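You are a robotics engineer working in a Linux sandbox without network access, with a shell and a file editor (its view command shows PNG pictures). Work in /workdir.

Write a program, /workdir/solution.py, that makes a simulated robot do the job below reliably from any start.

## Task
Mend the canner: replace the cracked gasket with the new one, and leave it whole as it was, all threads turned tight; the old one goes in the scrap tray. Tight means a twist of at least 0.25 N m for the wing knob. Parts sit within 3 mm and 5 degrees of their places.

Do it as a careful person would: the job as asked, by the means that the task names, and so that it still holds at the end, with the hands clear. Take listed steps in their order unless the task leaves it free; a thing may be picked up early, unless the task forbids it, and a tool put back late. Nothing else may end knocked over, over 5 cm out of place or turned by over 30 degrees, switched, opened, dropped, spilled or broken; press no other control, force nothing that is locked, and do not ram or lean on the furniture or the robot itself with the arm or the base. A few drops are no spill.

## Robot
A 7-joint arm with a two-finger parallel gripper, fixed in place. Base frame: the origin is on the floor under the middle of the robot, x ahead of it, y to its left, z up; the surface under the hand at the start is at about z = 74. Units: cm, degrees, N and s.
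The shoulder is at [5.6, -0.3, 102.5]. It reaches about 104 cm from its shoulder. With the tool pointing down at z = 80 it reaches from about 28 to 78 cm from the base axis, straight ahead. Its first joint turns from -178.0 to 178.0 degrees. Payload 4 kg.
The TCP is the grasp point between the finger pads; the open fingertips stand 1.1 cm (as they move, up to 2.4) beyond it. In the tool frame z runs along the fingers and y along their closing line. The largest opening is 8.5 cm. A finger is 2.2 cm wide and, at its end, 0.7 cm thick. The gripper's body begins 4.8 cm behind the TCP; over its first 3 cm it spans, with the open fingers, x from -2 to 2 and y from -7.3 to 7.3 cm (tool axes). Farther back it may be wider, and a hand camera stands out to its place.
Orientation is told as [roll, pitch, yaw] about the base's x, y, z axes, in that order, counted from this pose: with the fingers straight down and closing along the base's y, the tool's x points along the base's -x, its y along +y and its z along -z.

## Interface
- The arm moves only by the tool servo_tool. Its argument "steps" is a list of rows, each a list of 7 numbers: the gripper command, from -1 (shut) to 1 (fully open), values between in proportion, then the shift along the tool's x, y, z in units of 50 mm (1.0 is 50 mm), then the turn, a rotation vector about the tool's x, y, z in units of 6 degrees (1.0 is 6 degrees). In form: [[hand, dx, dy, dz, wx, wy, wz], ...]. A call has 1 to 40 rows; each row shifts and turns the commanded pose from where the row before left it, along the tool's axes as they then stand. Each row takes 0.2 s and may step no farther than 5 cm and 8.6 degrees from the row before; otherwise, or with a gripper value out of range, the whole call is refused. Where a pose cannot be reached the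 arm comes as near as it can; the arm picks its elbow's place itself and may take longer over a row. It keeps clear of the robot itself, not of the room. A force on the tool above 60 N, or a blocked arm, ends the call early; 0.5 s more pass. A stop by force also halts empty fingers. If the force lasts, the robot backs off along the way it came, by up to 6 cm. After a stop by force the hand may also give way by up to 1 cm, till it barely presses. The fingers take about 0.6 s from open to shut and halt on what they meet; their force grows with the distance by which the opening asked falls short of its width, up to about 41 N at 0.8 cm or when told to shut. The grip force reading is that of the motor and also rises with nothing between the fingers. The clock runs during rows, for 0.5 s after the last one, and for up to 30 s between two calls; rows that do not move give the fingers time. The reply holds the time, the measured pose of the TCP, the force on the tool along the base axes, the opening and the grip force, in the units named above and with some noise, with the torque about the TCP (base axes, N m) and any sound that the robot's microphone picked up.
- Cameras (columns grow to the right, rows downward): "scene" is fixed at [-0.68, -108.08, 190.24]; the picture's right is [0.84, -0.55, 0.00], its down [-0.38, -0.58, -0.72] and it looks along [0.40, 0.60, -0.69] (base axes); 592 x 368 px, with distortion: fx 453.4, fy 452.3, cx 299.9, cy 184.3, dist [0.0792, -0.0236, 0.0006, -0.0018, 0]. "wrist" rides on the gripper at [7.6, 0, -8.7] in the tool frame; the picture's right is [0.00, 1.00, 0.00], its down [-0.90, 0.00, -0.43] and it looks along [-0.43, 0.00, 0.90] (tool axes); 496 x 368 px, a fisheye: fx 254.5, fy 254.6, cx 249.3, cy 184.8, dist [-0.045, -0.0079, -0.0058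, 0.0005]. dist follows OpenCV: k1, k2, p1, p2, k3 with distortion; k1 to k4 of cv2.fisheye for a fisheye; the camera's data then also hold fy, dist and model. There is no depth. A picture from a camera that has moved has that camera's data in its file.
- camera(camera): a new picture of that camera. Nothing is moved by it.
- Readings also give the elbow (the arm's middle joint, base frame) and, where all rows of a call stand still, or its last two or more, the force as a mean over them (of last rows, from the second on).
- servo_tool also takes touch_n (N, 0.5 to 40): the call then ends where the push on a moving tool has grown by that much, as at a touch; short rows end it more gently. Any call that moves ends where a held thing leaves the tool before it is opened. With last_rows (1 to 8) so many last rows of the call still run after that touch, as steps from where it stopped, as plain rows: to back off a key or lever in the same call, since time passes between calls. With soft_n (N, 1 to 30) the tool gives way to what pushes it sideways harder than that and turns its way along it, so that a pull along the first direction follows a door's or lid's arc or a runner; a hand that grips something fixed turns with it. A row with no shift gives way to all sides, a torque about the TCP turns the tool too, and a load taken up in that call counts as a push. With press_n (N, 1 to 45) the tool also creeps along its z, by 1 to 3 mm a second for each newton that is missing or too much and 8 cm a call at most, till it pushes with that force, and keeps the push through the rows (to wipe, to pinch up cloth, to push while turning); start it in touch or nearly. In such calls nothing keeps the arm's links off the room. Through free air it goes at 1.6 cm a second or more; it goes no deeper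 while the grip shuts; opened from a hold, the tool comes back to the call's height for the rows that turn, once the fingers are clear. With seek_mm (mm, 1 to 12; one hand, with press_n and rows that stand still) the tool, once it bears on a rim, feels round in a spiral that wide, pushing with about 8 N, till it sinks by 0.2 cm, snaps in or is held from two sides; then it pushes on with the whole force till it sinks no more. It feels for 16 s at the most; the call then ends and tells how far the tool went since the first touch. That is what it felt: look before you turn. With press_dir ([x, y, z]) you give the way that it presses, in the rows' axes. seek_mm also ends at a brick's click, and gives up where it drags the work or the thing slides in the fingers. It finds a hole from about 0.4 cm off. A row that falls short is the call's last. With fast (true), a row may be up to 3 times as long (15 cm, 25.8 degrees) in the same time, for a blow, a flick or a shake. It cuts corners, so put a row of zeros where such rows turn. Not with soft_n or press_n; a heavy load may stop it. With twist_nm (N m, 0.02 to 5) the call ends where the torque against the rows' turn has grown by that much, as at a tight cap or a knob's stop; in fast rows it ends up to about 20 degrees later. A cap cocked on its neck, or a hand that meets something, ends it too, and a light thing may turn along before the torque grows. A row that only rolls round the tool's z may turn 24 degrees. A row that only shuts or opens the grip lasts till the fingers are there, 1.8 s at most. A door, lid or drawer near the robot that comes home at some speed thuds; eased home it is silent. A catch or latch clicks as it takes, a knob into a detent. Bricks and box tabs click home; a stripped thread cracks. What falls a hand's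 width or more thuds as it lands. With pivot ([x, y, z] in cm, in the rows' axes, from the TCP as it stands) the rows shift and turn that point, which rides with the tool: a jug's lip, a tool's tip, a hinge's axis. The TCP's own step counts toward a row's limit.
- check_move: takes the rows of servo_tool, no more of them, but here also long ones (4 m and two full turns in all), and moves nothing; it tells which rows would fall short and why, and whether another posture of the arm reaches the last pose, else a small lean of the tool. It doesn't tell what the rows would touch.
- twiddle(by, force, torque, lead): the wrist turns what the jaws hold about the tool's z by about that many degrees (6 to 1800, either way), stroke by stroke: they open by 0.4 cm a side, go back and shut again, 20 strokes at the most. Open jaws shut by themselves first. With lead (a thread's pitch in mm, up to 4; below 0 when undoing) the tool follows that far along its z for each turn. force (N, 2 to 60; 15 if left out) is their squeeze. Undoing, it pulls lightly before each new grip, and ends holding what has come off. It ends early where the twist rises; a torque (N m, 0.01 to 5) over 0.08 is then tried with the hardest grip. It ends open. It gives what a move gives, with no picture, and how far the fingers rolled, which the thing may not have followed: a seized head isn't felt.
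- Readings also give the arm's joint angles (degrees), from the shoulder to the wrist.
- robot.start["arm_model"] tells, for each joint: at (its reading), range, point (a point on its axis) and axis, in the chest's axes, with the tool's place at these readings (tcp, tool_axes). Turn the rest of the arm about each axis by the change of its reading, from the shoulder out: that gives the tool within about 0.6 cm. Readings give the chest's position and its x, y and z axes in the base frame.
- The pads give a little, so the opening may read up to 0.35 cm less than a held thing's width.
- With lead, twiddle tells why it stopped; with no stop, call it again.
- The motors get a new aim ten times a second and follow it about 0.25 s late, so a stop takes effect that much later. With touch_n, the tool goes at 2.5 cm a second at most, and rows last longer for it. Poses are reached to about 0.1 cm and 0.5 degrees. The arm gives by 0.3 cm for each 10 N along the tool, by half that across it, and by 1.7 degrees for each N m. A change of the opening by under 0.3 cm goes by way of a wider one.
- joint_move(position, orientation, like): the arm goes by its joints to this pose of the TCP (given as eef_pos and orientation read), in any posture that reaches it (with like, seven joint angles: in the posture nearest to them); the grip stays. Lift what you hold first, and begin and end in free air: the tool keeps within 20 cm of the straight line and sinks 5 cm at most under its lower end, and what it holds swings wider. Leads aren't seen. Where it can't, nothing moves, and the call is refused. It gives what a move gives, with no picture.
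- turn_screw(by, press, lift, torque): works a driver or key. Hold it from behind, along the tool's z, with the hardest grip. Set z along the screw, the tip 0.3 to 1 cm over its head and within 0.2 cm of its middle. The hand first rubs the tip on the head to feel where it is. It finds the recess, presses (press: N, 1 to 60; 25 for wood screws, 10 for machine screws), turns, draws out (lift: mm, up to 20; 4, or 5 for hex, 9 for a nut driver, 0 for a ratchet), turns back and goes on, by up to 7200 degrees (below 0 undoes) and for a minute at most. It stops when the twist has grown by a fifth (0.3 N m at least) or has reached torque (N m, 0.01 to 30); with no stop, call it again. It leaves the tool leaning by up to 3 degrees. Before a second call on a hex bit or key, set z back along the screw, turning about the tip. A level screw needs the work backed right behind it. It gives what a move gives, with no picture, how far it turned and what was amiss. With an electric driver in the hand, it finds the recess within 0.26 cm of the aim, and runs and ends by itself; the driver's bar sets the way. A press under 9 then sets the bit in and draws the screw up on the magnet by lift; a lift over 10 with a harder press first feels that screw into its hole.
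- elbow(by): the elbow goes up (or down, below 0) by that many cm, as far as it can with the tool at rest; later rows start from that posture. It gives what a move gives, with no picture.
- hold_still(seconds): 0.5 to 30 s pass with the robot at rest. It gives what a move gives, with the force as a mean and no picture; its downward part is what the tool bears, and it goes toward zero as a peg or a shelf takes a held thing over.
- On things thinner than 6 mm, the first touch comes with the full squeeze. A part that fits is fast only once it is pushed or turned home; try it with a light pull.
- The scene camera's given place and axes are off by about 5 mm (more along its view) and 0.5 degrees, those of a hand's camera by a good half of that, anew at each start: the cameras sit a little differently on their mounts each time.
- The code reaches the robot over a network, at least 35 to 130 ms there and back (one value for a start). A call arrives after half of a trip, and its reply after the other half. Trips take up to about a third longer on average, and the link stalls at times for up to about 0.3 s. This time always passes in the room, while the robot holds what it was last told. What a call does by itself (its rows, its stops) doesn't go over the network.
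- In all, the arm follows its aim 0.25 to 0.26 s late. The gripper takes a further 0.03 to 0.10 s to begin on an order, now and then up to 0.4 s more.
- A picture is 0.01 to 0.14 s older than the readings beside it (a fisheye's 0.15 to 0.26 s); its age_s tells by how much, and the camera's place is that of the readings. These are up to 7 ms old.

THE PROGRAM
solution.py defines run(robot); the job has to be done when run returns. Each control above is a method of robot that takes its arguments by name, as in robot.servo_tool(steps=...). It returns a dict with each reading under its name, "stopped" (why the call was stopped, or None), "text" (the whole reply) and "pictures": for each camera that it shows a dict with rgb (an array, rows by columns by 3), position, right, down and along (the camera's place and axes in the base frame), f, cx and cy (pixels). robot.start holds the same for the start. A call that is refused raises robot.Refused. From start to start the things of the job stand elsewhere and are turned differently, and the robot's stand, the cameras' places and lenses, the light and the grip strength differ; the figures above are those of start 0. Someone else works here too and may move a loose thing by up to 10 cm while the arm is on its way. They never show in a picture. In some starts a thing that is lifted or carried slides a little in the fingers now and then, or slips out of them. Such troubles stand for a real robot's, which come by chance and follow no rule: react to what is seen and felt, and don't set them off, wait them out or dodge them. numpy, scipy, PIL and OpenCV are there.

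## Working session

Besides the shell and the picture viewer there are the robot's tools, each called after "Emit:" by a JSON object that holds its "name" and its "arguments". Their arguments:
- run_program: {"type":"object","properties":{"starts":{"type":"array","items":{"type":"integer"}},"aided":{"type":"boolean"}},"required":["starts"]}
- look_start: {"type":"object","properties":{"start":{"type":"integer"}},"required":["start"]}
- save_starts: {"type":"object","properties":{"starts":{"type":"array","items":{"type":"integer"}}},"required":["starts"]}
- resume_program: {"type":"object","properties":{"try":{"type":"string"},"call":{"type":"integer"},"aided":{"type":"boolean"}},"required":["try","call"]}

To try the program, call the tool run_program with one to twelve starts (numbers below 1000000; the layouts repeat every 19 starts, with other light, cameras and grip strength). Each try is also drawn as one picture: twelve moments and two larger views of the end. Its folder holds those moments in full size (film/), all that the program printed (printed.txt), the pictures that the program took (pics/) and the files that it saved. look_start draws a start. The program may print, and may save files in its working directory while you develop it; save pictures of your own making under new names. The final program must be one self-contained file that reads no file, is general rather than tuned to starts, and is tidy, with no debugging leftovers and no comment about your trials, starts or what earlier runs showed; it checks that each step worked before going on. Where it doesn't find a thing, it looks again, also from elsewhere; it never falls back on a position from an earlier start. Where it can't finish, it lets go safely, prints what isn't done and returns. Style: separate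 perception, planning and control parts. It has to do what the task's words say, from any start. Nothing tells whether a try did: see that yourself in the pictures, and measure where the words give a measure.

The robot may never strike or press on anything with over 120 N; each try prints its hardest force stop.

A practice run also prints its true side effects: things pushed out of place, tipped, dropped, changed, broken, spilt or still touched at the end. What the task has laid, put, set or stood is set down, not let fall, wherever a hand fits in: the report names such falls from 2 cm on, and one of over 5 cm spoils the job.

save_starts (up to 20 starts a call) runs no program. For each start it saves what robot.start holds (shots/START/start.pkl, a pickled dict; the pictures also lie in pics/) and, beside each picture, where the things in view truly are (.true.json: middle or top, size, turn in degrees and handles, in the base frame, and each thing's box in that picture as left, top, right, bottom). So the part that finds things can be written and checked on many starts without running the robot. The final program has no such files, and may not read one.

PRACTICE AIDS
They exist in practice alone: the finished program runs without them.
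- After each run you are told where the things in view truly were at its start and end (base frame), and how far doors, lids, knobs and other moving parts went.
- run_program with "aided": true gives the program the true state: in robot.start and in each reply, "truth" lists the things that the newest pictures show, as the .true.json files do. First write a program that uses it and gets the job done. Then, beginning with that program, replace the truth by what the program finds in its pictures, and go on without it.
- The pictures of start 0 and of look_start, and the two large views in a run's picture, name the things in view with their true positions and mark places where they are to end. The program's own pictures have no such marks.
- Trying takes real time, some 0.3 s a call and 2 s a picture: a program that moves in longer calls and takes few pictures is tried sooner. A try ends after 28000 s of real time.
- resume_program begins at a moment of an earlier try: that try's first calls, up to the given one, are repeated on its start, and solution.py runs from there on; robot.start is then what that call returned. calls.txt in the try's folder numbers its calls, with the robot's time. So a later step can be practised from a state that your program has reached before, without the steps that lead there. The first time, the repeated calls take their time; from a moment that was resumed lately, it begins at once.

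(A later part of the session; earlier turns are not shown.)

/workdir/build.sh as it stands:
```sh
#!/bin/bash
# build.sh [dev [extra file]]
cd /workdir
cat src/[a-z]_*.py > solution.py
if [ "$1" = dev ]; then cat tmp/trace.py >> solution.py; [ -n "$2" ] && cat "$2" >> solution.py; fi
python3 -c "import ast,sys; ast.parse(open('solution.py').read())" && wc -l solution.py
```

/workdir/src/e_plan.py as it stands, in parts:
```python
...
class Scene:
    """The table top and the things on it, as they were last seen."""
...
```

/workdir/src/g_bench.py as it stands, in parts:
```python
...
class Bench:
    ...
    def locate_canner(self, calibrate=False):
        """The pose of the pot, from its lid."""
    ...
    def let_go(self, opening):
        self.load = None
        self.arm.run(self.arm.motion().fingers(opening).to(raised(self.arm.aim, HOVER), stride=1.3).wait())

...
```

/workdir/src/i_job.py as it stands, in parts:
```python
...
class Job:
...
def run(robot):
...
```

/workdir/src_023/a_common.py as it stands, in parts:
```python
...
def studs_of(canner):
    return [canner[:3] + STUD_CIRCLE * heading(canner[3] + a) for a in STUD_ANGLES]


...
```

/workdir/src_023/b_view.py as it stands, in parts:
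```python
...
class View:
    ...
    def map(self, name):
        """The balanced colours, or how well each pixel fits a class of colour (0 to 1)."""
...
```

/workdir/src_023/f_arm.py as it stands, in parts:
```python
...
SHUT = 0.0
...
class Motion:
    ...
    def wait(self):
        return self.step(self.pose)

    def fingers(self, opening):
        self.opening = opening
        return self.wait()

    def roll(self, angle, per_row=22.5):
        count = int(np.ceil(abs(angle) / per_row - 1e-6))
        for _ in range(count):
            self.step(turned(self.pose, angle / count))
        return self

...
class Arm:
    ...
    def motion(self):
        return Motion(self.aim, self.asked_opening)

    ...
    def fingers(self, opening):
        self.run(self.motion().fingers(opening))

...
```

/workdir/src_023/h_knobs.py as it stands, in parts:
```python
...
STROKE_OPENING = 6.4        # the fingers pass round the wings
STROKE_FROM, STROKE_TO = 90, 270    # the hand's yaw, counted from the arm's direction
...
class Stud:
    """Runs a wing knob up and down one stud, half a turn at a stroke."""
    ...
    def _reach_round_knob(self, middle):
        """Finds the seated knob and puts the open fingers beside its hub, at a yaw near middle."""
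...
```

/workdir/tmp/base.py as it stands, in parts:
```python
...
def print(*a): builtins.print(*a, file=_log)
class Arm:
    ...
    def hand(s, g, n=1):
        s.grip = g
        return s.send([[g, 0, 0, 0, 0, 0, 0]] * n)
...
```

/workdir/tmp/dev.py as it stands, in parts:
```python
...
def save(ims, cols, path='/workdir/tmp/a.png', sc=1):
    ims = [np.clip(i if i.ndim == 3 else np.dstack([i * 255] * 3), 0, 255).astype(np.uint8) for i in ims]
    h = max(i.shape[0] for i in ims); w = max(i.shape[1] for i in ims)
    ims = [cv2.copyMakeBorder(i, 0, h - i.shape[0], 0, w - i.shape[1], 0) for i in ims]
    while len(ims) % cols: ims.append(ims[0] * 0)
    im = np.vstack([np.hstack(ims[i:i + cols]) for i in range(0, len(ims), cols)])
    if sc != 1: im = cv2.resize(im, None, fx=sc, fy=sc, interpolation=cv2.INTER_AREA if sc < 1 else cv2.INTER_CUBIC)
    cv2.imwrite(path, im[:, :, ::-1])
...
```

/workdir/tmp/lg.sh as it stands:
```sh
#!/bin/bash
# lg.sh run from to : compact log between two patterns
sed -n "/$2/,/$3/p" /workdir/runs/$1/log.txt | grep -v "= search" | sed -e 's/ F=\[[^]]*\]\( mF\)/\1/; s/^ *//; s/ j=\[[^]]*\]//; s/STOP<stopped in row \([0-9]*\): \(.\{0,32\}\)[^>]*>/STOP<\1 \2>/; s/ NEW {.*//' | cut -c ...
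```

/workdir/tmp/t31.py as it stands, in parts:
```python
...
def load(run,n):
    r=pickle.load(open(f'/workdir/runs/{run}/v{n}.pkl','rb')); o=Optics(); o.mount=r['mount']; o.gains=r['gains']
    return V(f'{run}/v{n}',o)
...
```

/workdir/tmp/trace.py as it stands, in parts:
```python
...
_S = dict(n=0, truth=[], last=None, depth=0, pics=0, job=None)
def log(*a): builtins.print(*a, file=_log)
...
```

View /workdir/tmp/a.png

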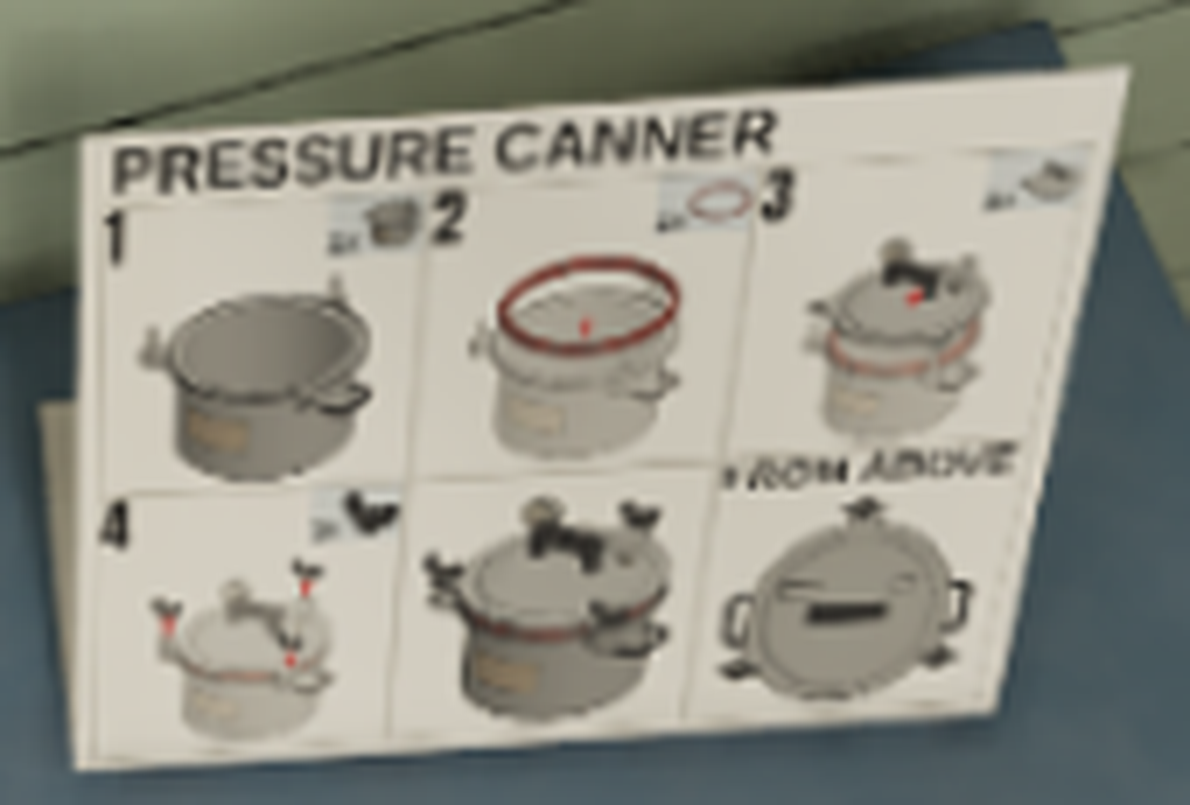

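```bash
cd /workdir && ls tmp/x_*; grep -l state tmp/x_*; cat tmp/x_resume.py 2>/dev/null; sed -n '560,570p' runs/025_start100/calls.txt | cut -c1-200; W=230 tmp/lg.sh 025_start100 'STEP screw' 'STEP tighten' | grep -E 'twist_nm|run_down' | cut -c1-200 | head -60
```

```text
tmp/x_drop.py
tmp/x_slip.py
560 1489.0 s servo_tool
561 1489.8 s servo_tool
562 1491.0 s servo_tool
563 1494.8 s servo_tool
564 1497.2 s servo_tool
565 1499.8 s servo_tool
566 1503.6 s joint_move
567 1503.7 s camera
568 1505.8 s joint_move
569 1506.0 s camera
570 1509.0 s joint_move
> run_down
#389 se9 twist_nm=0.15 t=959.3 p=[69.45,-4.18,92.75] o=[0.3,0.0,85.9] F=[1.2,1.9,0.2] T=[0.03,-0.19,-0.04] w=2.39 g=24.9 
#391 se9 twist_nm=0.15 t=967.2 p=[69.43,-4.15,92.7] o=[0.2,-0.1,86.0] F=[0.3,2.2,-0.4] T=[0.02,-0.19,0.03] w=2.38 g=24.8 
#393 se9 twist_nm=0.15 t=974.8 p=[69.42,-4.23,92.58] o=[0.2,-0.2,86.0] F=[0.7,2.5,0.3] T=[0.07,-0.19,-0.01] w=2.41 g=24.4 
#395 se9 twist_nm=0.15 t=982.6 p=[69.39,-4.17,92.51] o=[0.1,0.2,85.9] F=[1.6,1.6,0.0] T=[0.1,-0.07,0.01] w=2.41 g=24.4 
#397 se9 twist_nm=0.15 t=991.1 p=[69.4,-4.28,92.42] o=[0.3,0.1,86.0] F=[0.1,0.1,-1.9] T=[-0.01,0.0,0.01] w=2.41 g=24.8 
#399 se9 twist_nm=0.15 t=999.5 p=[69.4,-4.24,92.38] o=[0.3,-0.2,85.9] F=[0.1,2.5,-0.5] T=[0.08,-0.16,0.03] w=2.41 g=24.9 
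#401 se9 twist_nm=0.15 t=1007.0 p=[69.41,-4.17,92.27] o=[0.1,0.1,86.2] F=[1.0,1.0,0.2] T=[0.09,-0.12,0.01] w=2.38 g=25.0 
#403 se10 twist_nm=0.15 t=1014.6 p=[69.39,-4.13,92.22] o=[0.2,0.2,86.0] F=[0.8,1.6,-0.2] T=[0.1,-0.12,-0.03] w=2.41 g=24.3 
#405 se9 twist_nm=0.15 t=1022.2 p=[69.39,-4.22,92.22] o=[0.1,-0.1,86.2] F=[1.0,1.8,0.3] T=[0.08,-0.11,-0.06] w=2.36 g=24.9 
#407 se10 twist_nm=0.15 t=1030.6 p=[69.37,-4.15,92.1] o=[0.1,-0.2,85.9] F=[2.2,2.6,0.3] T=[0.03,-0.1,-0.02] w=2.35 g=24.6 
#409 se24 twist_nm=0.15 t=1041.1 p=[69.37,-4.16,92.01] o=[0.2,0.0,86.0] F=[1.7,1.2,0.3] T=[-0.01,-0.03,0.03] w=2.38 g=25.0 
#411 se24 twist_nm=0.15 t=1049.6 p=[69.36,-4.25,91.98] o=[-0.3,-0.4,-157.8] F=[2.3,1.3,0.5] T=[0.03,0.18,-0.17] w=2.22 g=24.9 STOP<10 the torque grew by the amount as>
> run_down
#441 se9 twist_nm=0.15 t=1127.0 p=[48.68,6.47,92.78] o=[-0.3,-0.1,98.3] F=[1.8,-2.2,0.1] T=[0.0,-0.07,0.05] w=2.4 g=24.8 
#443 se9 twist_nm=0.15 t=1134.3 p=[48.68,6.4,92.69] o=[-0.2,0.0,98.3] F=[-1.0,-3.5,0.1] T=[0.05,-0.05,-0.02] w=2.4 g=24.3 
#445 se9 twist_nm=0.15 t=1141.3 p=[48.69,6.38,92.63] o=[-0.1,0.0,98.3] F=[-1.0,-3.5,-0.8] T=[0.0,-0.15,0.01] w=2.39 g=24.6 
#447 se9 twist_nm=0.15 t=1149.1 p=[48.67,6.31,92.54] o=[0.0,0.1,98.4] F=[0.8,-4.4,-0.3] T=[0.04,-0.2,0.01] w=2.4 g=24.6 
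#449 se9 twist_nm=0.15 t=1156.5 p=[48.64,6.37,92.39] o=[-0.1,0.1,98.7] F=[1.5,-3.8,0.0] T=[0.01,-0.14,0.02] w=2.41 g=25.0 
#451 se10 twist_nm=0.15 t=1163.5 p=[48.65,6.39,92.34] o=[-0.2,0.1,98.7] F=[2.0,-3.4,-0.4] T=[0.0,-0.16,0.0] w=2.38 g=25.2 
#453 se10 twist_nm=0.15 t=1170.6 p=[48.61,6.37,92.23] o=[-0.2,0.1,98.6] F=[0.9,-4.9,1.0] T=[-0.02,-0.1,0.0] w=2.38 g=23.8 
#455 se9 twist_nm=0.15 t=1178.0 p=[48.62,6.37,92.18] o=[-0.1,-0.3,98.2] F=[-0.4,-3.5,1.0] T=[0.01,-0.14,0.0] w=2.42 g=25.2 
#457 se9 twist_nm=0.15 t=1185.0 p=[48.62,6.34,92.1] o=[-0.3,0.1,98.4] F=[-1.3,-3.8,-0.9] T=[0.0,-0.06,0.02] w=2.4 g=24.9 
#459 se9 twist_nm=0.15 t=1192.5 p=[48.62,6.34,92.03] o=[-0.1,0.1,98.5] F=[-0.4,-3.7,-0.3] T=[0.0,-0.04,-0.01] w=2.4 g=25.1 
#461 se24 twist_nm=0.15 t=1201.8 p=[48.73,6.51,92.01] o=[0.1,0.0,-162.0] F=[-0.3,0.4,0.0] T=[-0.1,0.0,-0.09] w=2.41 g=25.2 STOP<12 the torque grew by the amount as>
> run_down
#491 se9 twist_nm=0.15 t=1275.8 p=[49.61,-16.66,92.85] o=[-0.1,0.0,68.9] F=[0.1,-3.3,-0.5] T=[-0.06,-0.17,0.04] w=2.39 g=24.2 
#493 se9 twist_nm=0.15 t=1284.0 p=[49.55,-16.68,92.8] o=[-0.1,0.1,69.0] F=[-0.7,-3.8,-0.4] T=[-0.09,-0.15,0.02] w=2.39 g=24.7 
#495 se9 twist_nm=0.15 t=1291.6 p=[49.54,-16.69,92.72] o=[0.0,-0.1,68.8] F=[-1.8,-4.0,-0.4] T=[-0.07,-0.08,0.04] w=2.4 g=24.8 
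#497 se9 twist_nm=0.15 t=1299.2 p=[49.54,-16.69,92.62] o=[-0.1,0.1,68.9] F=[-2.1,-4.4,0.3] T=[-0.18,-0.11,0.02] w=2.4 g=24.7 
#499 se9 twist_nm=0.15 t=1306.7 p=[49.55,-16.65,92.52] o=[-0.1,0.1,68.9] F=[-2.7,-4.5,0.5] T=[-0.14,-0.11,0.03] w=2.4 g=24.7 
#501 se9 twist_nm=0.15 t=1314.3 p=[49.52,-16.72,92.47] o=[-0.1,0.1,68.5] F=[-2.5,-4.9,-0.6] T=[-0.11,-0.13,-0.04] w=2.39 g=24.9 
#503 se9 twist_nm=0.15 t=1321.8 p=[49.56,-16.62,92.43] o=[0.0,0.1,68.8] F=[-3.8,-4.1,-0.7] T=[-0.12,-0.1,0.03] w=2.41 g=24.9 
#505 se9 twist_nm=0.15 t=1329.7 p=[49.53,-16.68,92.35] o=[-0.1,0.1,68.8] F=[-0.5,-3.9,-0.3] T=[-0.08,-0.16,0.01] w=2.4 g=24.7 
#507 se9 twist_nm=0.15 t=1337.5 p=[49.54,-16.63,92.21] o=[0.0,0.1,68.6] F=[-3.2,-3.8,-0.5] T=[-0.15,-0.08,0.05] w=2.41 g=25.0 
#509 se9 twist_nm=0.15 t=1345.1 p=[49.52,-16.66,92.15] o=[-0.2,0.0,68.7] F=[-3.8,-3.4,-0.5] T=[-0.09,-0.11,0.04] w=2.4 g=24.3 
#511 se24 twist_nm=0.15 t=1355.0 p=[49.55,-16.62,92.1] o=[0.3,0.0,69.2] F=[-0.9,-2.2,-0.1] T=[0.02,0.02,0.05] w=2.44 g=25.0 
#513 se24 twist_nm=0.15 t=1362.3 p=[49.64,-16.53,92.14] o=[-0.4,0.1,-133.0] F=[1.5,1.0,-0.2] T=[0.07,-0.05,-0.13] w=2.4 g=24.4 STOP<5 the torque grew by the amount as> 
```

```bash
cd /workdir && cat > tmp/x_resume.py <<'E'


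def restore(job, path):
    st = pickle.load(open(path, 'rb'))
    job.things.update(st['things']); vars(job.arm.optics).update(st['optics'])
    job.bench.scene = Scene(st['maps'][1], st['maps'][0], job.things)
    job.arm.aim = st['aim']; job.home = st['home']; job.home_views = []
    job.steps = job.steps[-st['left']:]
E
cat tmp/x_resume.py > tmp/x_tight.py; cat >> tmp/x_tight.py <<'E'
def _measure(job):
    arm = job.arm
    for place in studs_of(job.bench.locate_canner()):
        stud = Stud(job.bench, place)
        stud._reach_round_knob(middle=STROKE_TO - 60)
        arm.fingers(SHUT)
        y0 = arm.pose[3]
        for k in range(22):
            arm.run(arm.motion().roll(-1.5).wait().wait())
            Tz = _S['last']['ft_torque'][2]
            log('TWIST', f'{arm.pose[3] - y0:.1f}', Tz, arm.opening)
            if abs(Tz) > 0.30: break
        r = arm.robot.hold_still(seconds=1.0); log('HELD', r['ft_torque'])
        job.bench.let_go(STROKE_OPENING)
    job.bench.locate_canner()
_init = Job.__init__
def _new_init(self, robot):
    _init(self, robot); restore(self, '/workdir/runs/025_start100/state564.pkl')
    self.steps = [('measure', lambda: _measure(self))]
Job.__init__ = _new_init
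E
./build.sh dev tmp/x_tight.py
```

```text
2181 solution.py
```

Emit:
{"name": "resume_program", "arguments": {"try": "025_start100", "call": 564, "aided": true}}

```text
start 100: the program ran to its end; ended at 1653 s after 91 calls; force stops 0; side effects: none; picture: runs/026_start100/film.png
truly, at the start (base frame, cm): canner pot middle [64.1, 2.0, 82.3], turned -87.0 degrees; gasket middle [36.5, 12.2, 74.6], turned -88.0 degrees; canner lid middle [64.2, 2.0, 92.9], turned -87.0 degrees; wing knob middle [76.0, 2.5, 91.0], turned -87.0 degrees; wing knob middle [55.4, 13.2, 91.0], turned -87.0 degrees; wing knob middle [56.5, -10.0, 91.0], turned -87.0 degrees; cracked gasket middle [62.6, 1.9, 88.1], turned -87.0 degrees; canner scrap top [42.7, -54.1, 74.4], turned -113.0 degrees
truly, at the end (base frame, cm): canner pot middle [57.3, -4.6, 82.3], turned -88.0 degrees; gasket middle [55.8, -4.8, 88.1], turned -120.0 degrees; canner lid middle [57.3, -4.6, 92.9], turned -88.0 degrees; wing knob middle [69.2, -4.2, 91.0], turned 39.0 degrees; wing knob middle [48.7, 6.6, 91.0], turned 52.0 degrees; wing knob middle [49.6, -16.6, 91.0], turned 31.0 degrees; cracked gasket middle [42.8, -54.2, 75.0], turned -69.0 degrees; canner scrap top [42.7, -54.1, 74.4], turned -113.0 degrees
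The gasket is replaced, the knobs are tight and the canner is back in its place.
```

```bash
cd /workdir; grep -E 'TWIST|HELD|TRUE' runs/026_start100/log.txt | cut -c1-200
```

```text
       TRUE pot(55.8,-4.8,74.0,-88) gask(55.8,-4.8,87.5,-120) lid(55.8,-4.7,88.7,-88) knob(69.2,-4.2,89.6,39) knob(48.7,6.6,89.6,52) knob(49.6,-16.6,89.6,31) old(42.8,-54.2,74.4,-69)
       TRUE pot(55.8,-4.8,74.0,-88) gask(55.8,-4.8,87.5,-120) lid(55.8,-4.7,88.7,-88) knob(69.2,-4.2,89.6,39) knob(48.7,6.6,89.6,52) knob(49.6,-16.6,89.6,31) old(42.8,-54.2,74.4,-69)
     TRUE pot(55.8,-4.8,74.0,-88) gask(55.8,-4.8,87.5,-120) lid(55.8,-4.7,88.7,-88) knob(69.2,-4.2,89.6,39) knob(48.7,6.6,89.6,52) knob(49.6,-16.6,89.6,31) old(42.8,-54.2,74.4,-69)
TWIST -1.2 0.22 2.38
TWIST -2.4 0.13 2.38
TWIST -4.3 0.12 2.38
TWIST -5.7 0.08 2.37
TWIST -7.2 0.11 2.37
TWIST -8.9 0.1 2.37
TWIST -10.3 0.0 2.37
TWIST -12.0 -0.05 2.34
TWIST -13.4 0.06 2.34
TWIST -15.0 -0.02 2.34
TWIST -16.5 -0.02 2.29
TWIST -18.0 -0.01 2.29
TWIST -19.3 0.11 2.21
TWIST -20.7 0.17 2.21
TWIST -21.8 0.23 2.19
TWIST -23.3 0.28 2.26
TWIST -24.9 0.28 2.26
TWIST -26.4 0.28 2.26
TWIST -28.0 0.35 2.26
HELD [0.18, -0.01, 0.15]
     TRUE pot(55.8,-4.7,74.0,-88) gask(55.8,-4.8,87.5,-119) lid(55.8,-4.7,88.7,-88) knob(69.2,-4.2,89.6,39) knob(48.7,6.6,89.6,52) knob(49.6,-16.6,89.6,31) old(42.8,-54.2,74.4,-69)
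TWIST -1.4 0.02 2.4
TWIST -2.8 0.17 2.4
TWIST -4.1 0.13 2.4
TWIST -5.6 0.14 2.4
TWIST -7.5 0.16 2.35
TWIST -9.0 0.03 2.35
TWIST -10.5 -0.06 2.35
TWIST -11.7 -0.07 2.35
TWIST -13.4 -0.22 2.32
TWIST -15.0 -0.16 2.32
TWIST -16.7 -0.13 2.28
TWIST -18.0 -0.02 2.28
TWIST -19.5 -0.23 2.27
TWIST -20.7 0.09 2.27
TWIST -22.0 0.29 2.21
TWIST -23.5 0.28 2.22
TWIST -24.7 0.44 2.22
HELD [-0.11, -0.12, 0.18]
     TRUE pot(55.8,-4.7,74.0,-88) gask(55.8,-4.8,87.5,-120) lid(55.8,-4.7,88.7,-88) knob(69.2,-4.2,89.6,39) knob(48.7,6.6,89.6,52) knob(49.6,-16.6,89.6,31) old(42.8,-54.2,74.4,-69) tray(42.7,-54.1,74.
TWIST -1.2 0.12 2.42
TWIST -2.8 0.07 2.42
TWIST -4.1 0.13 2.42
TWIST -5.9 0.18 2.42
TWIST -7.4 0.14 2.37
TWIST -8.8 0.07 2.37
TWIST -10.5 -0.01 2.37
TWIST -12.0 0.01 2.37
TWIST -13.5 0.08 2.31
TWIST -15.3 0.01 2.31
TWIST -16.5 0.01 2.31
TWIST -18.1 -0.02 2.31
TWIST -19.5 -0.02 2.31
TWIST -21.1 -0.12 2.25
TWIST -22.2 0.06 2.25
TWIST -23.6 0.18 2.2
TWIST -25.1 0.36 2.24
HELD [-0.1, -0.01, 0.35]
       TRUE pot(55.8,-4.7,74.0,-88) gask(55.8,-4.8,87.5,-120) lid(55.8,-4.7,88.7,-88) knob(69.2,-4.2,89.6,39) knob(48.7,6.6,89.6,52) knob(49.6,-16.6,89.6,31) old(42.8,-54.2,74.4,-69)
       TRUE pot(55.8,-4.7,74.0,-88) gask(55.8,-4.8,87.5,-120) lid(55.8,-4.7,88.7,-88) knob(69.2,-4.2,89.6,39) knob(48.7,6.6,89.6,52) knob(49.6,-16.6,89.6,31) old(42.8,-54.2,74.4,-69)
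```

```bash
cd /workdir && cp -r src src_025 && ./build.sh && cat tmp/t57.py tmp/t31.py && python3 tmp/t57.py 024 && grep -h -A0 'fit_outline' runs/025_*/log.txt runs/023_*/log.txt | grep -E '\[1 1 0 0 0 0\]' | sed -e 's/.*Fit(\[[^,]*,[^,]*,\([^,]*\),.*sup=\([0-9.]*\).*/\1 \2/' | sort | uniq -c | awk '{printf "%s:%s(%s) ", $2,$3,$1}'
```

```text
2053 solution.py
import glob, re, sys
for f in sorted(glob.glob(f'/workdir/runs/{sys.argv[1]}_*/log.txt')):
    print('==', f.split('/')[-2]); L = [l.strip() for l in open(f)]
    for i, l in enumerate(L):
        if l.startswith('DROPPED') or l.startswith('! lift: Dropped') or l.startswith('! bring: Dropped') and not any(x.startswith('DROPPED') for x in L[i-4:i]):
            key = 'old' if 'old' in l else 'gask' if 'new' in l else 'lid'
            t = next((re.search(key + r'\([^)]*\)', x).group(0) for x in L[i:] if x.startswith('TRUE') and re.search(key + r'\([^)]*\)', x)), None)
            p = next((re.search(r'pot\([^)]*\)', x).group(0) for x in L[i:] if x.startswith('TRUE') and 'pot(' in x), None)
            v = next((x.split()[1] for x in L[i:] if re.match(r'#\d+ v\d', x)), None)
            print('  ', l[:70], '->', t, p, v)
        if l.startswith('END'): print('  ', l[:120])
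import sys; sys.path.insert(0,'tmp')
from dev import *
def load(run,n):
    r=pickle.load(open(f'/workdir/runs/{run}/v{n}.pkl','rb')); o=Optics(); o.mount=r['mount']; o.gains=r['gains']
    return V(f'{run}/v{n}',o)
if __name__=='__main__':
    vs=[load(sys.argv[1],n) for n in sys.argv[2:]]
    save([v.map('rgb') for v in vs],3)
== 024_start62
   DROPPED old gasket [ 42.36 -54.17  81.36 -67.32   0.2    0.03] -> old(42.4,-53.8,74.4,-67) pot(56.0,-4.9,74.0,-87) v46
   DROPPED new gasket [34.26 12.19 86.23 -0.1   0.19  0.07] -> gask(34.1,12.8,74.0,-89) pot(56.0,-4.9,74.0,-87) v51
   DROPPED new gasket [ 55.86  -4.89  94.15 -20.4   -0.04  -0.2 ] -> gask(56.2,-4.6,87.4,-108,T1) pot(56.0,-4.9,74.0,-87) v54
   DROPPED lid [ 56.32  -0.57  96.   -86.96   0.1    0.01] -> lid(56.3,-1.0,87.9,-88,T5) pot(56.0,-4.9,74.0,-87) v65
   END left [] t 949.1 calls 407 pics 73
== 024_start63
   DROPPED lid [  62.66   13.6    95.64 -102.69   -0.02   -0.1 ] -> lid(62.9,13.7,73.6,-103,T3) pot(44.1,38.8,74.0,-102) v44
   DROPPED old gasket [  43.73   -3.95   95.   -151.04   -0.37   -0.17] -> old(43.2,-2.6,73.5,-154,T6) pot(44.1,38.8,74.0,-102) v49
   DROPPED old gasket [43.55 -2.59 79.81 -0.3  -0.1  -0.1 ] -> old(43.8,-2.8,73.5,-156,T6) pot(44.1,38.8,74.0,-102) v51
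   DROPPED new gasket [42.14 29.45 94.98 13.1  -0.22  0.01] -> gask(42.4,29.5,70.8,-180,T63) pot(44.1,38.8,74.0,-102) v59
   END left ['lay the new gasket on the pot', 'put the lid back on'] t 972.6 calls 438 pics 100
== 024_start64
   DROPPED old gasket [ 54.25 -25.79  94.92 -53.43  -0.    -0.  ] -> old(53.7,-25.3,72.5,-55,T23) pot(60.1,1.0,74.0,-37) v46
   END left ['put the old gasket in the scrap tray', 'lay the new gasket on the pot', 'put the lid back on'] t 858.5 calls 
== 024_start65
   DROPPED old gasket [  40.95  -44.41   94.81 -118.98   -0.05   -0.22] -> old(38.8,-43.0,73.8,-136,T7) pot(53.9,-8.9,74.0,-111) v46
   DROPPED old gasket [ 38.66 -50.    79.78 -41.2   -0.12  -0.08] -> old(39.0,-49.5,74.3,-177,T5) pot(53.9,-8.9,74.0,-111) v50
   END left ['put the old gasket in the scrap tray', 'lay the new gasket on the pot', 'put the lid back on'] t 778.5 calls 
== 024_start66
   DROPPED lid [ 49.75  42.99  91.74 -70.77  -0.13   0.06] -> lid(50.3,43.3,74.0,-71) pot(56.1,-8.9,74.0,-71) v43
   DROPPED old gasket [ 53.78 -23.    94.9  -78.37   0.08   0.05] -> old(54.0,-18.9,70.8,-60,T60) pot(56.1,-8.9,74.0,-71) v48
   END left ['put the old gasket in the scrap tray', 'lay the new gasket on the pot', 'put the lid back on'] t 843.2 calls 
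== 024_start67
   DROPPED old gasket [ 40.65 -40.77  93.67 -80.32  -0.32   0.16] -> old(39.7,-41.4,74.4,-82) pot(53.9,-10.9,74.0,-80) v49
   DROPPED new gasket [41.14 33.23 94.95 -0.1   0.13  0.15] -> gask(40.5,33.9,74.0,-163) pot(53.9,-10.9,74.0,-80) v54
   DROPPED new gasket [ 53.83 -10.7   94.28 -50.3    0.1   -0.1 ] -> gask(53.7,-10.4,87.4,147,T1) pot(53.9,-10.9,74.0,-80) v57
   DROPPED lid [ 65.42  13.73  96.14 -51.72   0.12  -0.16] -> lid(65.7,13.9,74.0,-52) pot(53.9,-10.9,74.0,-80) v65
   DROPPED lid [ 65.76  14.03  96.2  -51.76   0.     0.  ] -> lid(66.0,14.1,74.0,-52) pot(53.9,-10.9,74.0,-80) v68
   END left [] t 932.0 calls 397 pics 71
== 024_start68
   ! lift: Dropped -> lid(54.1,-10.9,88.7,-92) pot(54.2,-10.9,74.0,-92) v30
   DROPPED old gasket [ 49.91 -31.    94.77 -85.33   0.13  -0.27] -> old(49.6,-29.1,72.8,-86,T41) pot(54.1,-10.9,74.0,-92) v57
   END left ['put the old gasket in the scrap tray', 'lay the new gasket on the pot', 'put the lid back on'] t 883.5 calls 
== 024_start76
   DROPPED old gasket [ 39.5   32.75  93.89 -70.02   0.35   0.2 ] -> old(40.2,31.3,87.5,-66) pot(40.1,31.4,74.0,-66) v46
   DROPPED old gasket [  42.99  -47.92   88.66 -165.95   -0.22   -0.02] -> old(42.5,-48.6,74.4,-167) pot(40.1,31.4,74.0,-66) v48
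   DROPPED new gasket [41.2   8.9  94.79  4.5  -0.05 -0.22] -> gask(40.5,16.2,72.5,-172,T47) pot(40.1,31.4,74.0,-66) v53
   END left ['lay the new gasket on the pot', 'put the lid back on'] t 979.8 calls 416 pics 87
== 024_start77
   DROPPED old gasket [  41.53  -54.39   81.91 -105.05   -0.41   -0.11] -> old(41.7,-54.0,74.4,-104) pot(54.1,-16.8,74.0,-85) v46
   DROPPED new gasket [37.2   6.52 86.17  0.1   0.15  0.16] -> gask(37.1,7.0,74.0,-108) pot(54.1,-16.8,74.0,-85) v51
   DROPPED new gasket [ 54.3  -16.69  94.41 -19.9   -0.12  -0.08] -> gask(54.4,-16.4,87.5,-126,T1) pot(54.1,-16.8,74.0,-85) v54
   DROPPED lid [ 55.8  -12.72  96.12 -85.48   0.     0.  ] -> lid(55.5,-13.4,87.1,-85,T11) pot(54.1,-16.8,74.0,-85) v62
   END left ['put the lid back on'] t 1053.5 calls 438 pics 97
== 024_start78
   DROPPED lid [ 49.94  28.99  93.74 -94.89   0.01   0.1 ] -> lid(50.2,28.9,88.7,-95) pot(50.1,28.9,74.0,-95) v40
   DROPPED old gasket [ 49.42  27.85  95.15 -95.75   0.51   0.38] -> old(49.7,27.3,87.3,-95,T2) pot(50.0,28.9,74.0,-95) v47
   END left ['put the old gasket in the scrap tray', 'lay the new gasket on the pot', 'put the lid back on'] t 787.5 calls 
== 024_start79
   DROPPED old gasket [ 39.66 -52.02  88.96 -87.92  -0.49  -0.39] -> old(39.3,-52.4,74.4,-90) pot(60.1,-1.1,74.0,-38) v49
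   DROPPED new gasket [39.82 16.17 94.85 -1.2  -0.25 -0.33] -> gask(39.2,16.8,74.0,-100) pot(60.1,-1.1,74.0,-38) v54
   DROPPED new gasket [ 46.31  10.36  94.87 -10.5   -0.08  -0.27] -> gask(49.9,4.7,72.1,-112,T55) pot(60.1,-1.1,74.0,-38) v57
   END left ['lay the new gasket on the pot', 'put the lid back on'] t 945.1 calls 427 pics 98
== 024_start80
   DROPPED old gasket [ 49.49 -15.32  94.97 -61.    -0.03  -0.2 ] -> old(49.7,-13.8,72.4,-60,T20) pot(58.1,10.8,74.0,-31) v46
   END left ['put the old gasket in the scrap tray', 'lay the new gasket on the pot', 'put the lid back on'] t 840.6 calls 
74.:0.75(1) 74.:0.76(3) 74.:0.77(1) 74.:0.78(2) 74.:0.79(2) 74.:0.80(4) 74.:0.81(4) 74.:0.82(2) 74.:0.83(4) 74.:0.84(9) 74.:0.85(4) 74.:0.86(6) 74.:0.87(9) 74.:0.88(6) 74.:0.89(6) 74.:0.90(5) 74.:0.91(6) 74.:0.92(6) 74.:0.93(6) 74.:0.94(4) 74.:0.95(7) 74.:0.96(10) 74.:0.97(6) 74.:0.98(4) 74.:0.99(2) 74.:1.00(5) 87.5:0.74(1) 87.5:0.76(1) 87.5:0.78(1) 87.5:0.79(3) 87.5:0.80(2) 87.5:0.81(3) 87.5:0.82(1) 87.5:0.83(5) 87.5:0.84(1) 87.5:0.85(6) 87.5:0.86(3) 87.5:0.87(1) 87.5:0.89(2) 
```

```bash
cd /workdir && cat tmp/dev.py && cat > tmp/t60.py <<'E'
import sys; sys.path.insert(0,'/workdir/tmp')
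from drops import *
CASES = [('024_start63', 49, 'cracked gasket'), ('024_start63', 59, 'gasket'), ('024_start64', 46, 'cracked gasket'), ('024_start65', 46, 'cracked gasket'),
         ('024_start65', 50, 'cracked gasket'), ('024_start66', 48, 'cracked gasket'), ('024_start68', 57, 'cracked gasket'), ('024_start76', 53, 'gasket'),
         ('024_start78', 47, 'cracked gasket'), ('024_start79', 57, 'gasket'), ('024_start80', 46, 'cracked gasket')]
def true_of(v, name): return next((t for t in v.truth if t['name'] == name), None)
if __name__ == '__main__':
    ims = []
    for run, n, name in CASES:
        v = load(run, n + 1); t = true_of(v, name)
        print(run, n, [(k, np.round(load(run, k).hand[:4]).tolist()) for k in range(n, n + 4)], t and (t['centre'], t['tilt']))
        ims.append(v.map('rgb'))
    save(ims, 4)
E
python3 tmp/t60.py
```

```text
import sys, glob, pickle, json, os, time
import numpy as np
np.set_printoptions(precision=2, suppress=True, linewidth=200)
G = {}
for f in sorted(glob.glob('/workdir/src/[a-e]_*.py')): exec(compile(open(f).read(), f, 'exec'), G)
globals().update({k: v for k, v in G.items() if not k.startswith('__')})
def hand_of(s):
    R = Rotation.from_euler('xyz', s['orientation'], degrees=True).as_matrix()
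    return pose_of(s['eef_pos'], R, 180)
def V(path, optics):
    r = pickle.load(open(f'/workdir/runs/{path}.pkl', 'rb'))
    pic = r['pictures']['wrist']
    if 'state' in r: h, w = hand_of(r['state']), r['state']['opening']
    else: h, w = hand_from_pic(pic), 8.5
    v = View(pic, optics, h, w); v.truth = r.get('truth', []); return v
def hand_from_pic(pic):
    A = np.array([pic['right'], pic['down'], pic['along']]); T = np.array([[0, 1, 0], [-0.9032, 0, -0.4293], [-0.4293, 0, 0.9032]])
    R = Rotation.from_matrix(A.T @ T).as_matrix()
    return pose_of(np.array(pic['position']) - R @ [7.6, 0, -8.7], R @ TOOL_DOWN, 180)
def tr(v, name):
    return [np.array([*t['centre'], t['yaw']]) for t in v.truth if t['name'] == name]
def save(ims, cols, path='/workdir/tmp/a.png', sc=1):
    ims = [np.clip(i if i.ndim == 3 else np.dstack([i * 255] * 3), 0, 255).astype(np.uint8) for i in ims]
    h = max(i.shape[0] for i in ims); w = max(i.shape[1] for i in ims)
    ims = [cv2.copyMakeBorder(i, 0, h - i.shape[0], 0, w - i.shape[1], 0) for i in ims]
    while len(ims) % cols: ims.append(ims[0] * 0)
    im = np.vstack([np.hstack(ims[i:i + cols]) for i in range(0, len(ims), cols)])
    if sc != 1: im = cv2.resize(im, None, fx=sc, fy=sc, interpolation=cv2.INTER_AREA if sc < 1 else cv2.INTER_CUBIC)
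    cv2.imwrite(path, im[:, :, ::-1])
def classes(v):
    im = np.dstack([v.map('red') * 255 + v.map('yellow') * 230 + v.map('metal') * 170, v.map('yellow') * 230 + v.map('metal') * 170 + v.map('dark') * 60, v.map('blue') * 220 + v.map('metal') * 170])
    return im * (0.4 + 0.6 * v.clear[..., None])
def outlined(v):
    im = v.map('rgb').copy(); e = cv2.morphologyEx(v.clear, cv2.MORPH_GRADIENT, np.ones((2, 2))) > 0; im[e] = (0, 255, 0); return im
024_start63 49 [(49, [42.0, -35.0, 101.0, 136.0]), (50, [44.0, -4.0, 101.0, 174.0]), (51, [42.0, -35.0, 101.0, 136.0]), (52, [43.0, -3.0, 101.0, 176.0])] ([43.2, -2.6, 75.7], 6)
024_start63 59 [(59, [44.0, 39.0, 102.0, 135.0]), (60, [44.0, 39.0, 102.0, 315.0]), (61, [42.0, 30.0, 101.0, 219.0]), (62, [46.0, 31.0, 120.0, 180.0])] ([42.4, 29.5, 84.2], 63)
024_start64 46 [(46, [49.0, -48.0, 101.0, 132.0]), (47, [54.0, -26.0, 101.0, 152.0]), (48, [46.0, -32.0, 120.0, 180.0]), (49, [46.0, -11.0, 120.0, 180.0])] ([53.7, -25.3, 78.9], 23)
024_start65 46 [(46, [38.0, -51.0, 101.0, 123.0]), (47, [41.0, -44.0, 101.0, 128.0]), (48, [39.0, -52.0, 101.0, 123.0]), (49, [38.0, -41.0, 101.0, 128.0])] ([38.8, -43.0, 76.3], 7)
024_start65 50 [(50, [39.0, -52.0, 101.0, 122.0]), (51, [39.0, -50.0, 101.0, 123.0]), (52, [39.0, -52.0, 101.0, 123.0]), (53, [39.0, -48.0, 101.0, 124.0])] ([39.0, -49.5, 75.9], 5)
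024_start66 48 [(48, [49.0, -46.0, 101.0, 133.0]), (49, [54.0, -23.0, 101.0, 154.0]), (50, [46.0, -32.0, 120.0, 180.0]), (51, [46.0, -11.0, 120.0, 180.0])] ([54.0, -18.9, 84.0], 60)
024_start68 57 [(57, [48.0, -43.0, 101.0, 134.0]), (58, [50.0, -31.0, 101.0, 145.0]), (59, [46.0, -32.0, 120.0, 180.0]), (60, [46.0, -11.0, 120.0, 180.0])] ([49.6, -29.1, 82.1], 41)
024_start76 53 [(53, [40.0, 31.0, 103.0, 133.0]), (54, [40.0, 31.0, 103.0, 313.0]), (55, [41.0, 9.0, 101.0, 194.0]), (56, [41.0, 20.0, 101.0, 234.0])] ([40.5, 16.2, 82.6], 47)
024_start78 47 [(47, [39.0, -43.0, 101.0, 128.0]), (48, [49.0, 28.0, 104.0, 212.0]), (49, [39.0, -43.0, 101.0, 128.0]), (50, [50.0, 29.0, 103.0, 213.0])] ([49.7, 27.3, 88.4], 2)
024_start79 57 [(57, [60.0, -1.0, 103.0, 269.0]), (58, [60.0, -1.0, 103.0, 89.0]), (59, [46.0, 10.0, 101.0, 194.0]), (60, [46.0, 31.0, 120.0, 180.0])] ([49.9, 4.7, 83.5], 55)
024_start80 46 [(46, [41.0, -39.0, 101.0, 133.0]), (47, [49.0, -15.0, 101.0, 161.0]), (48, [46.0, -32.0, 120.0, 180.0]), (49, [46.0, -11.0, 120.0, 180.0])] ([49.7, -13.8, 78.3], 20)
```

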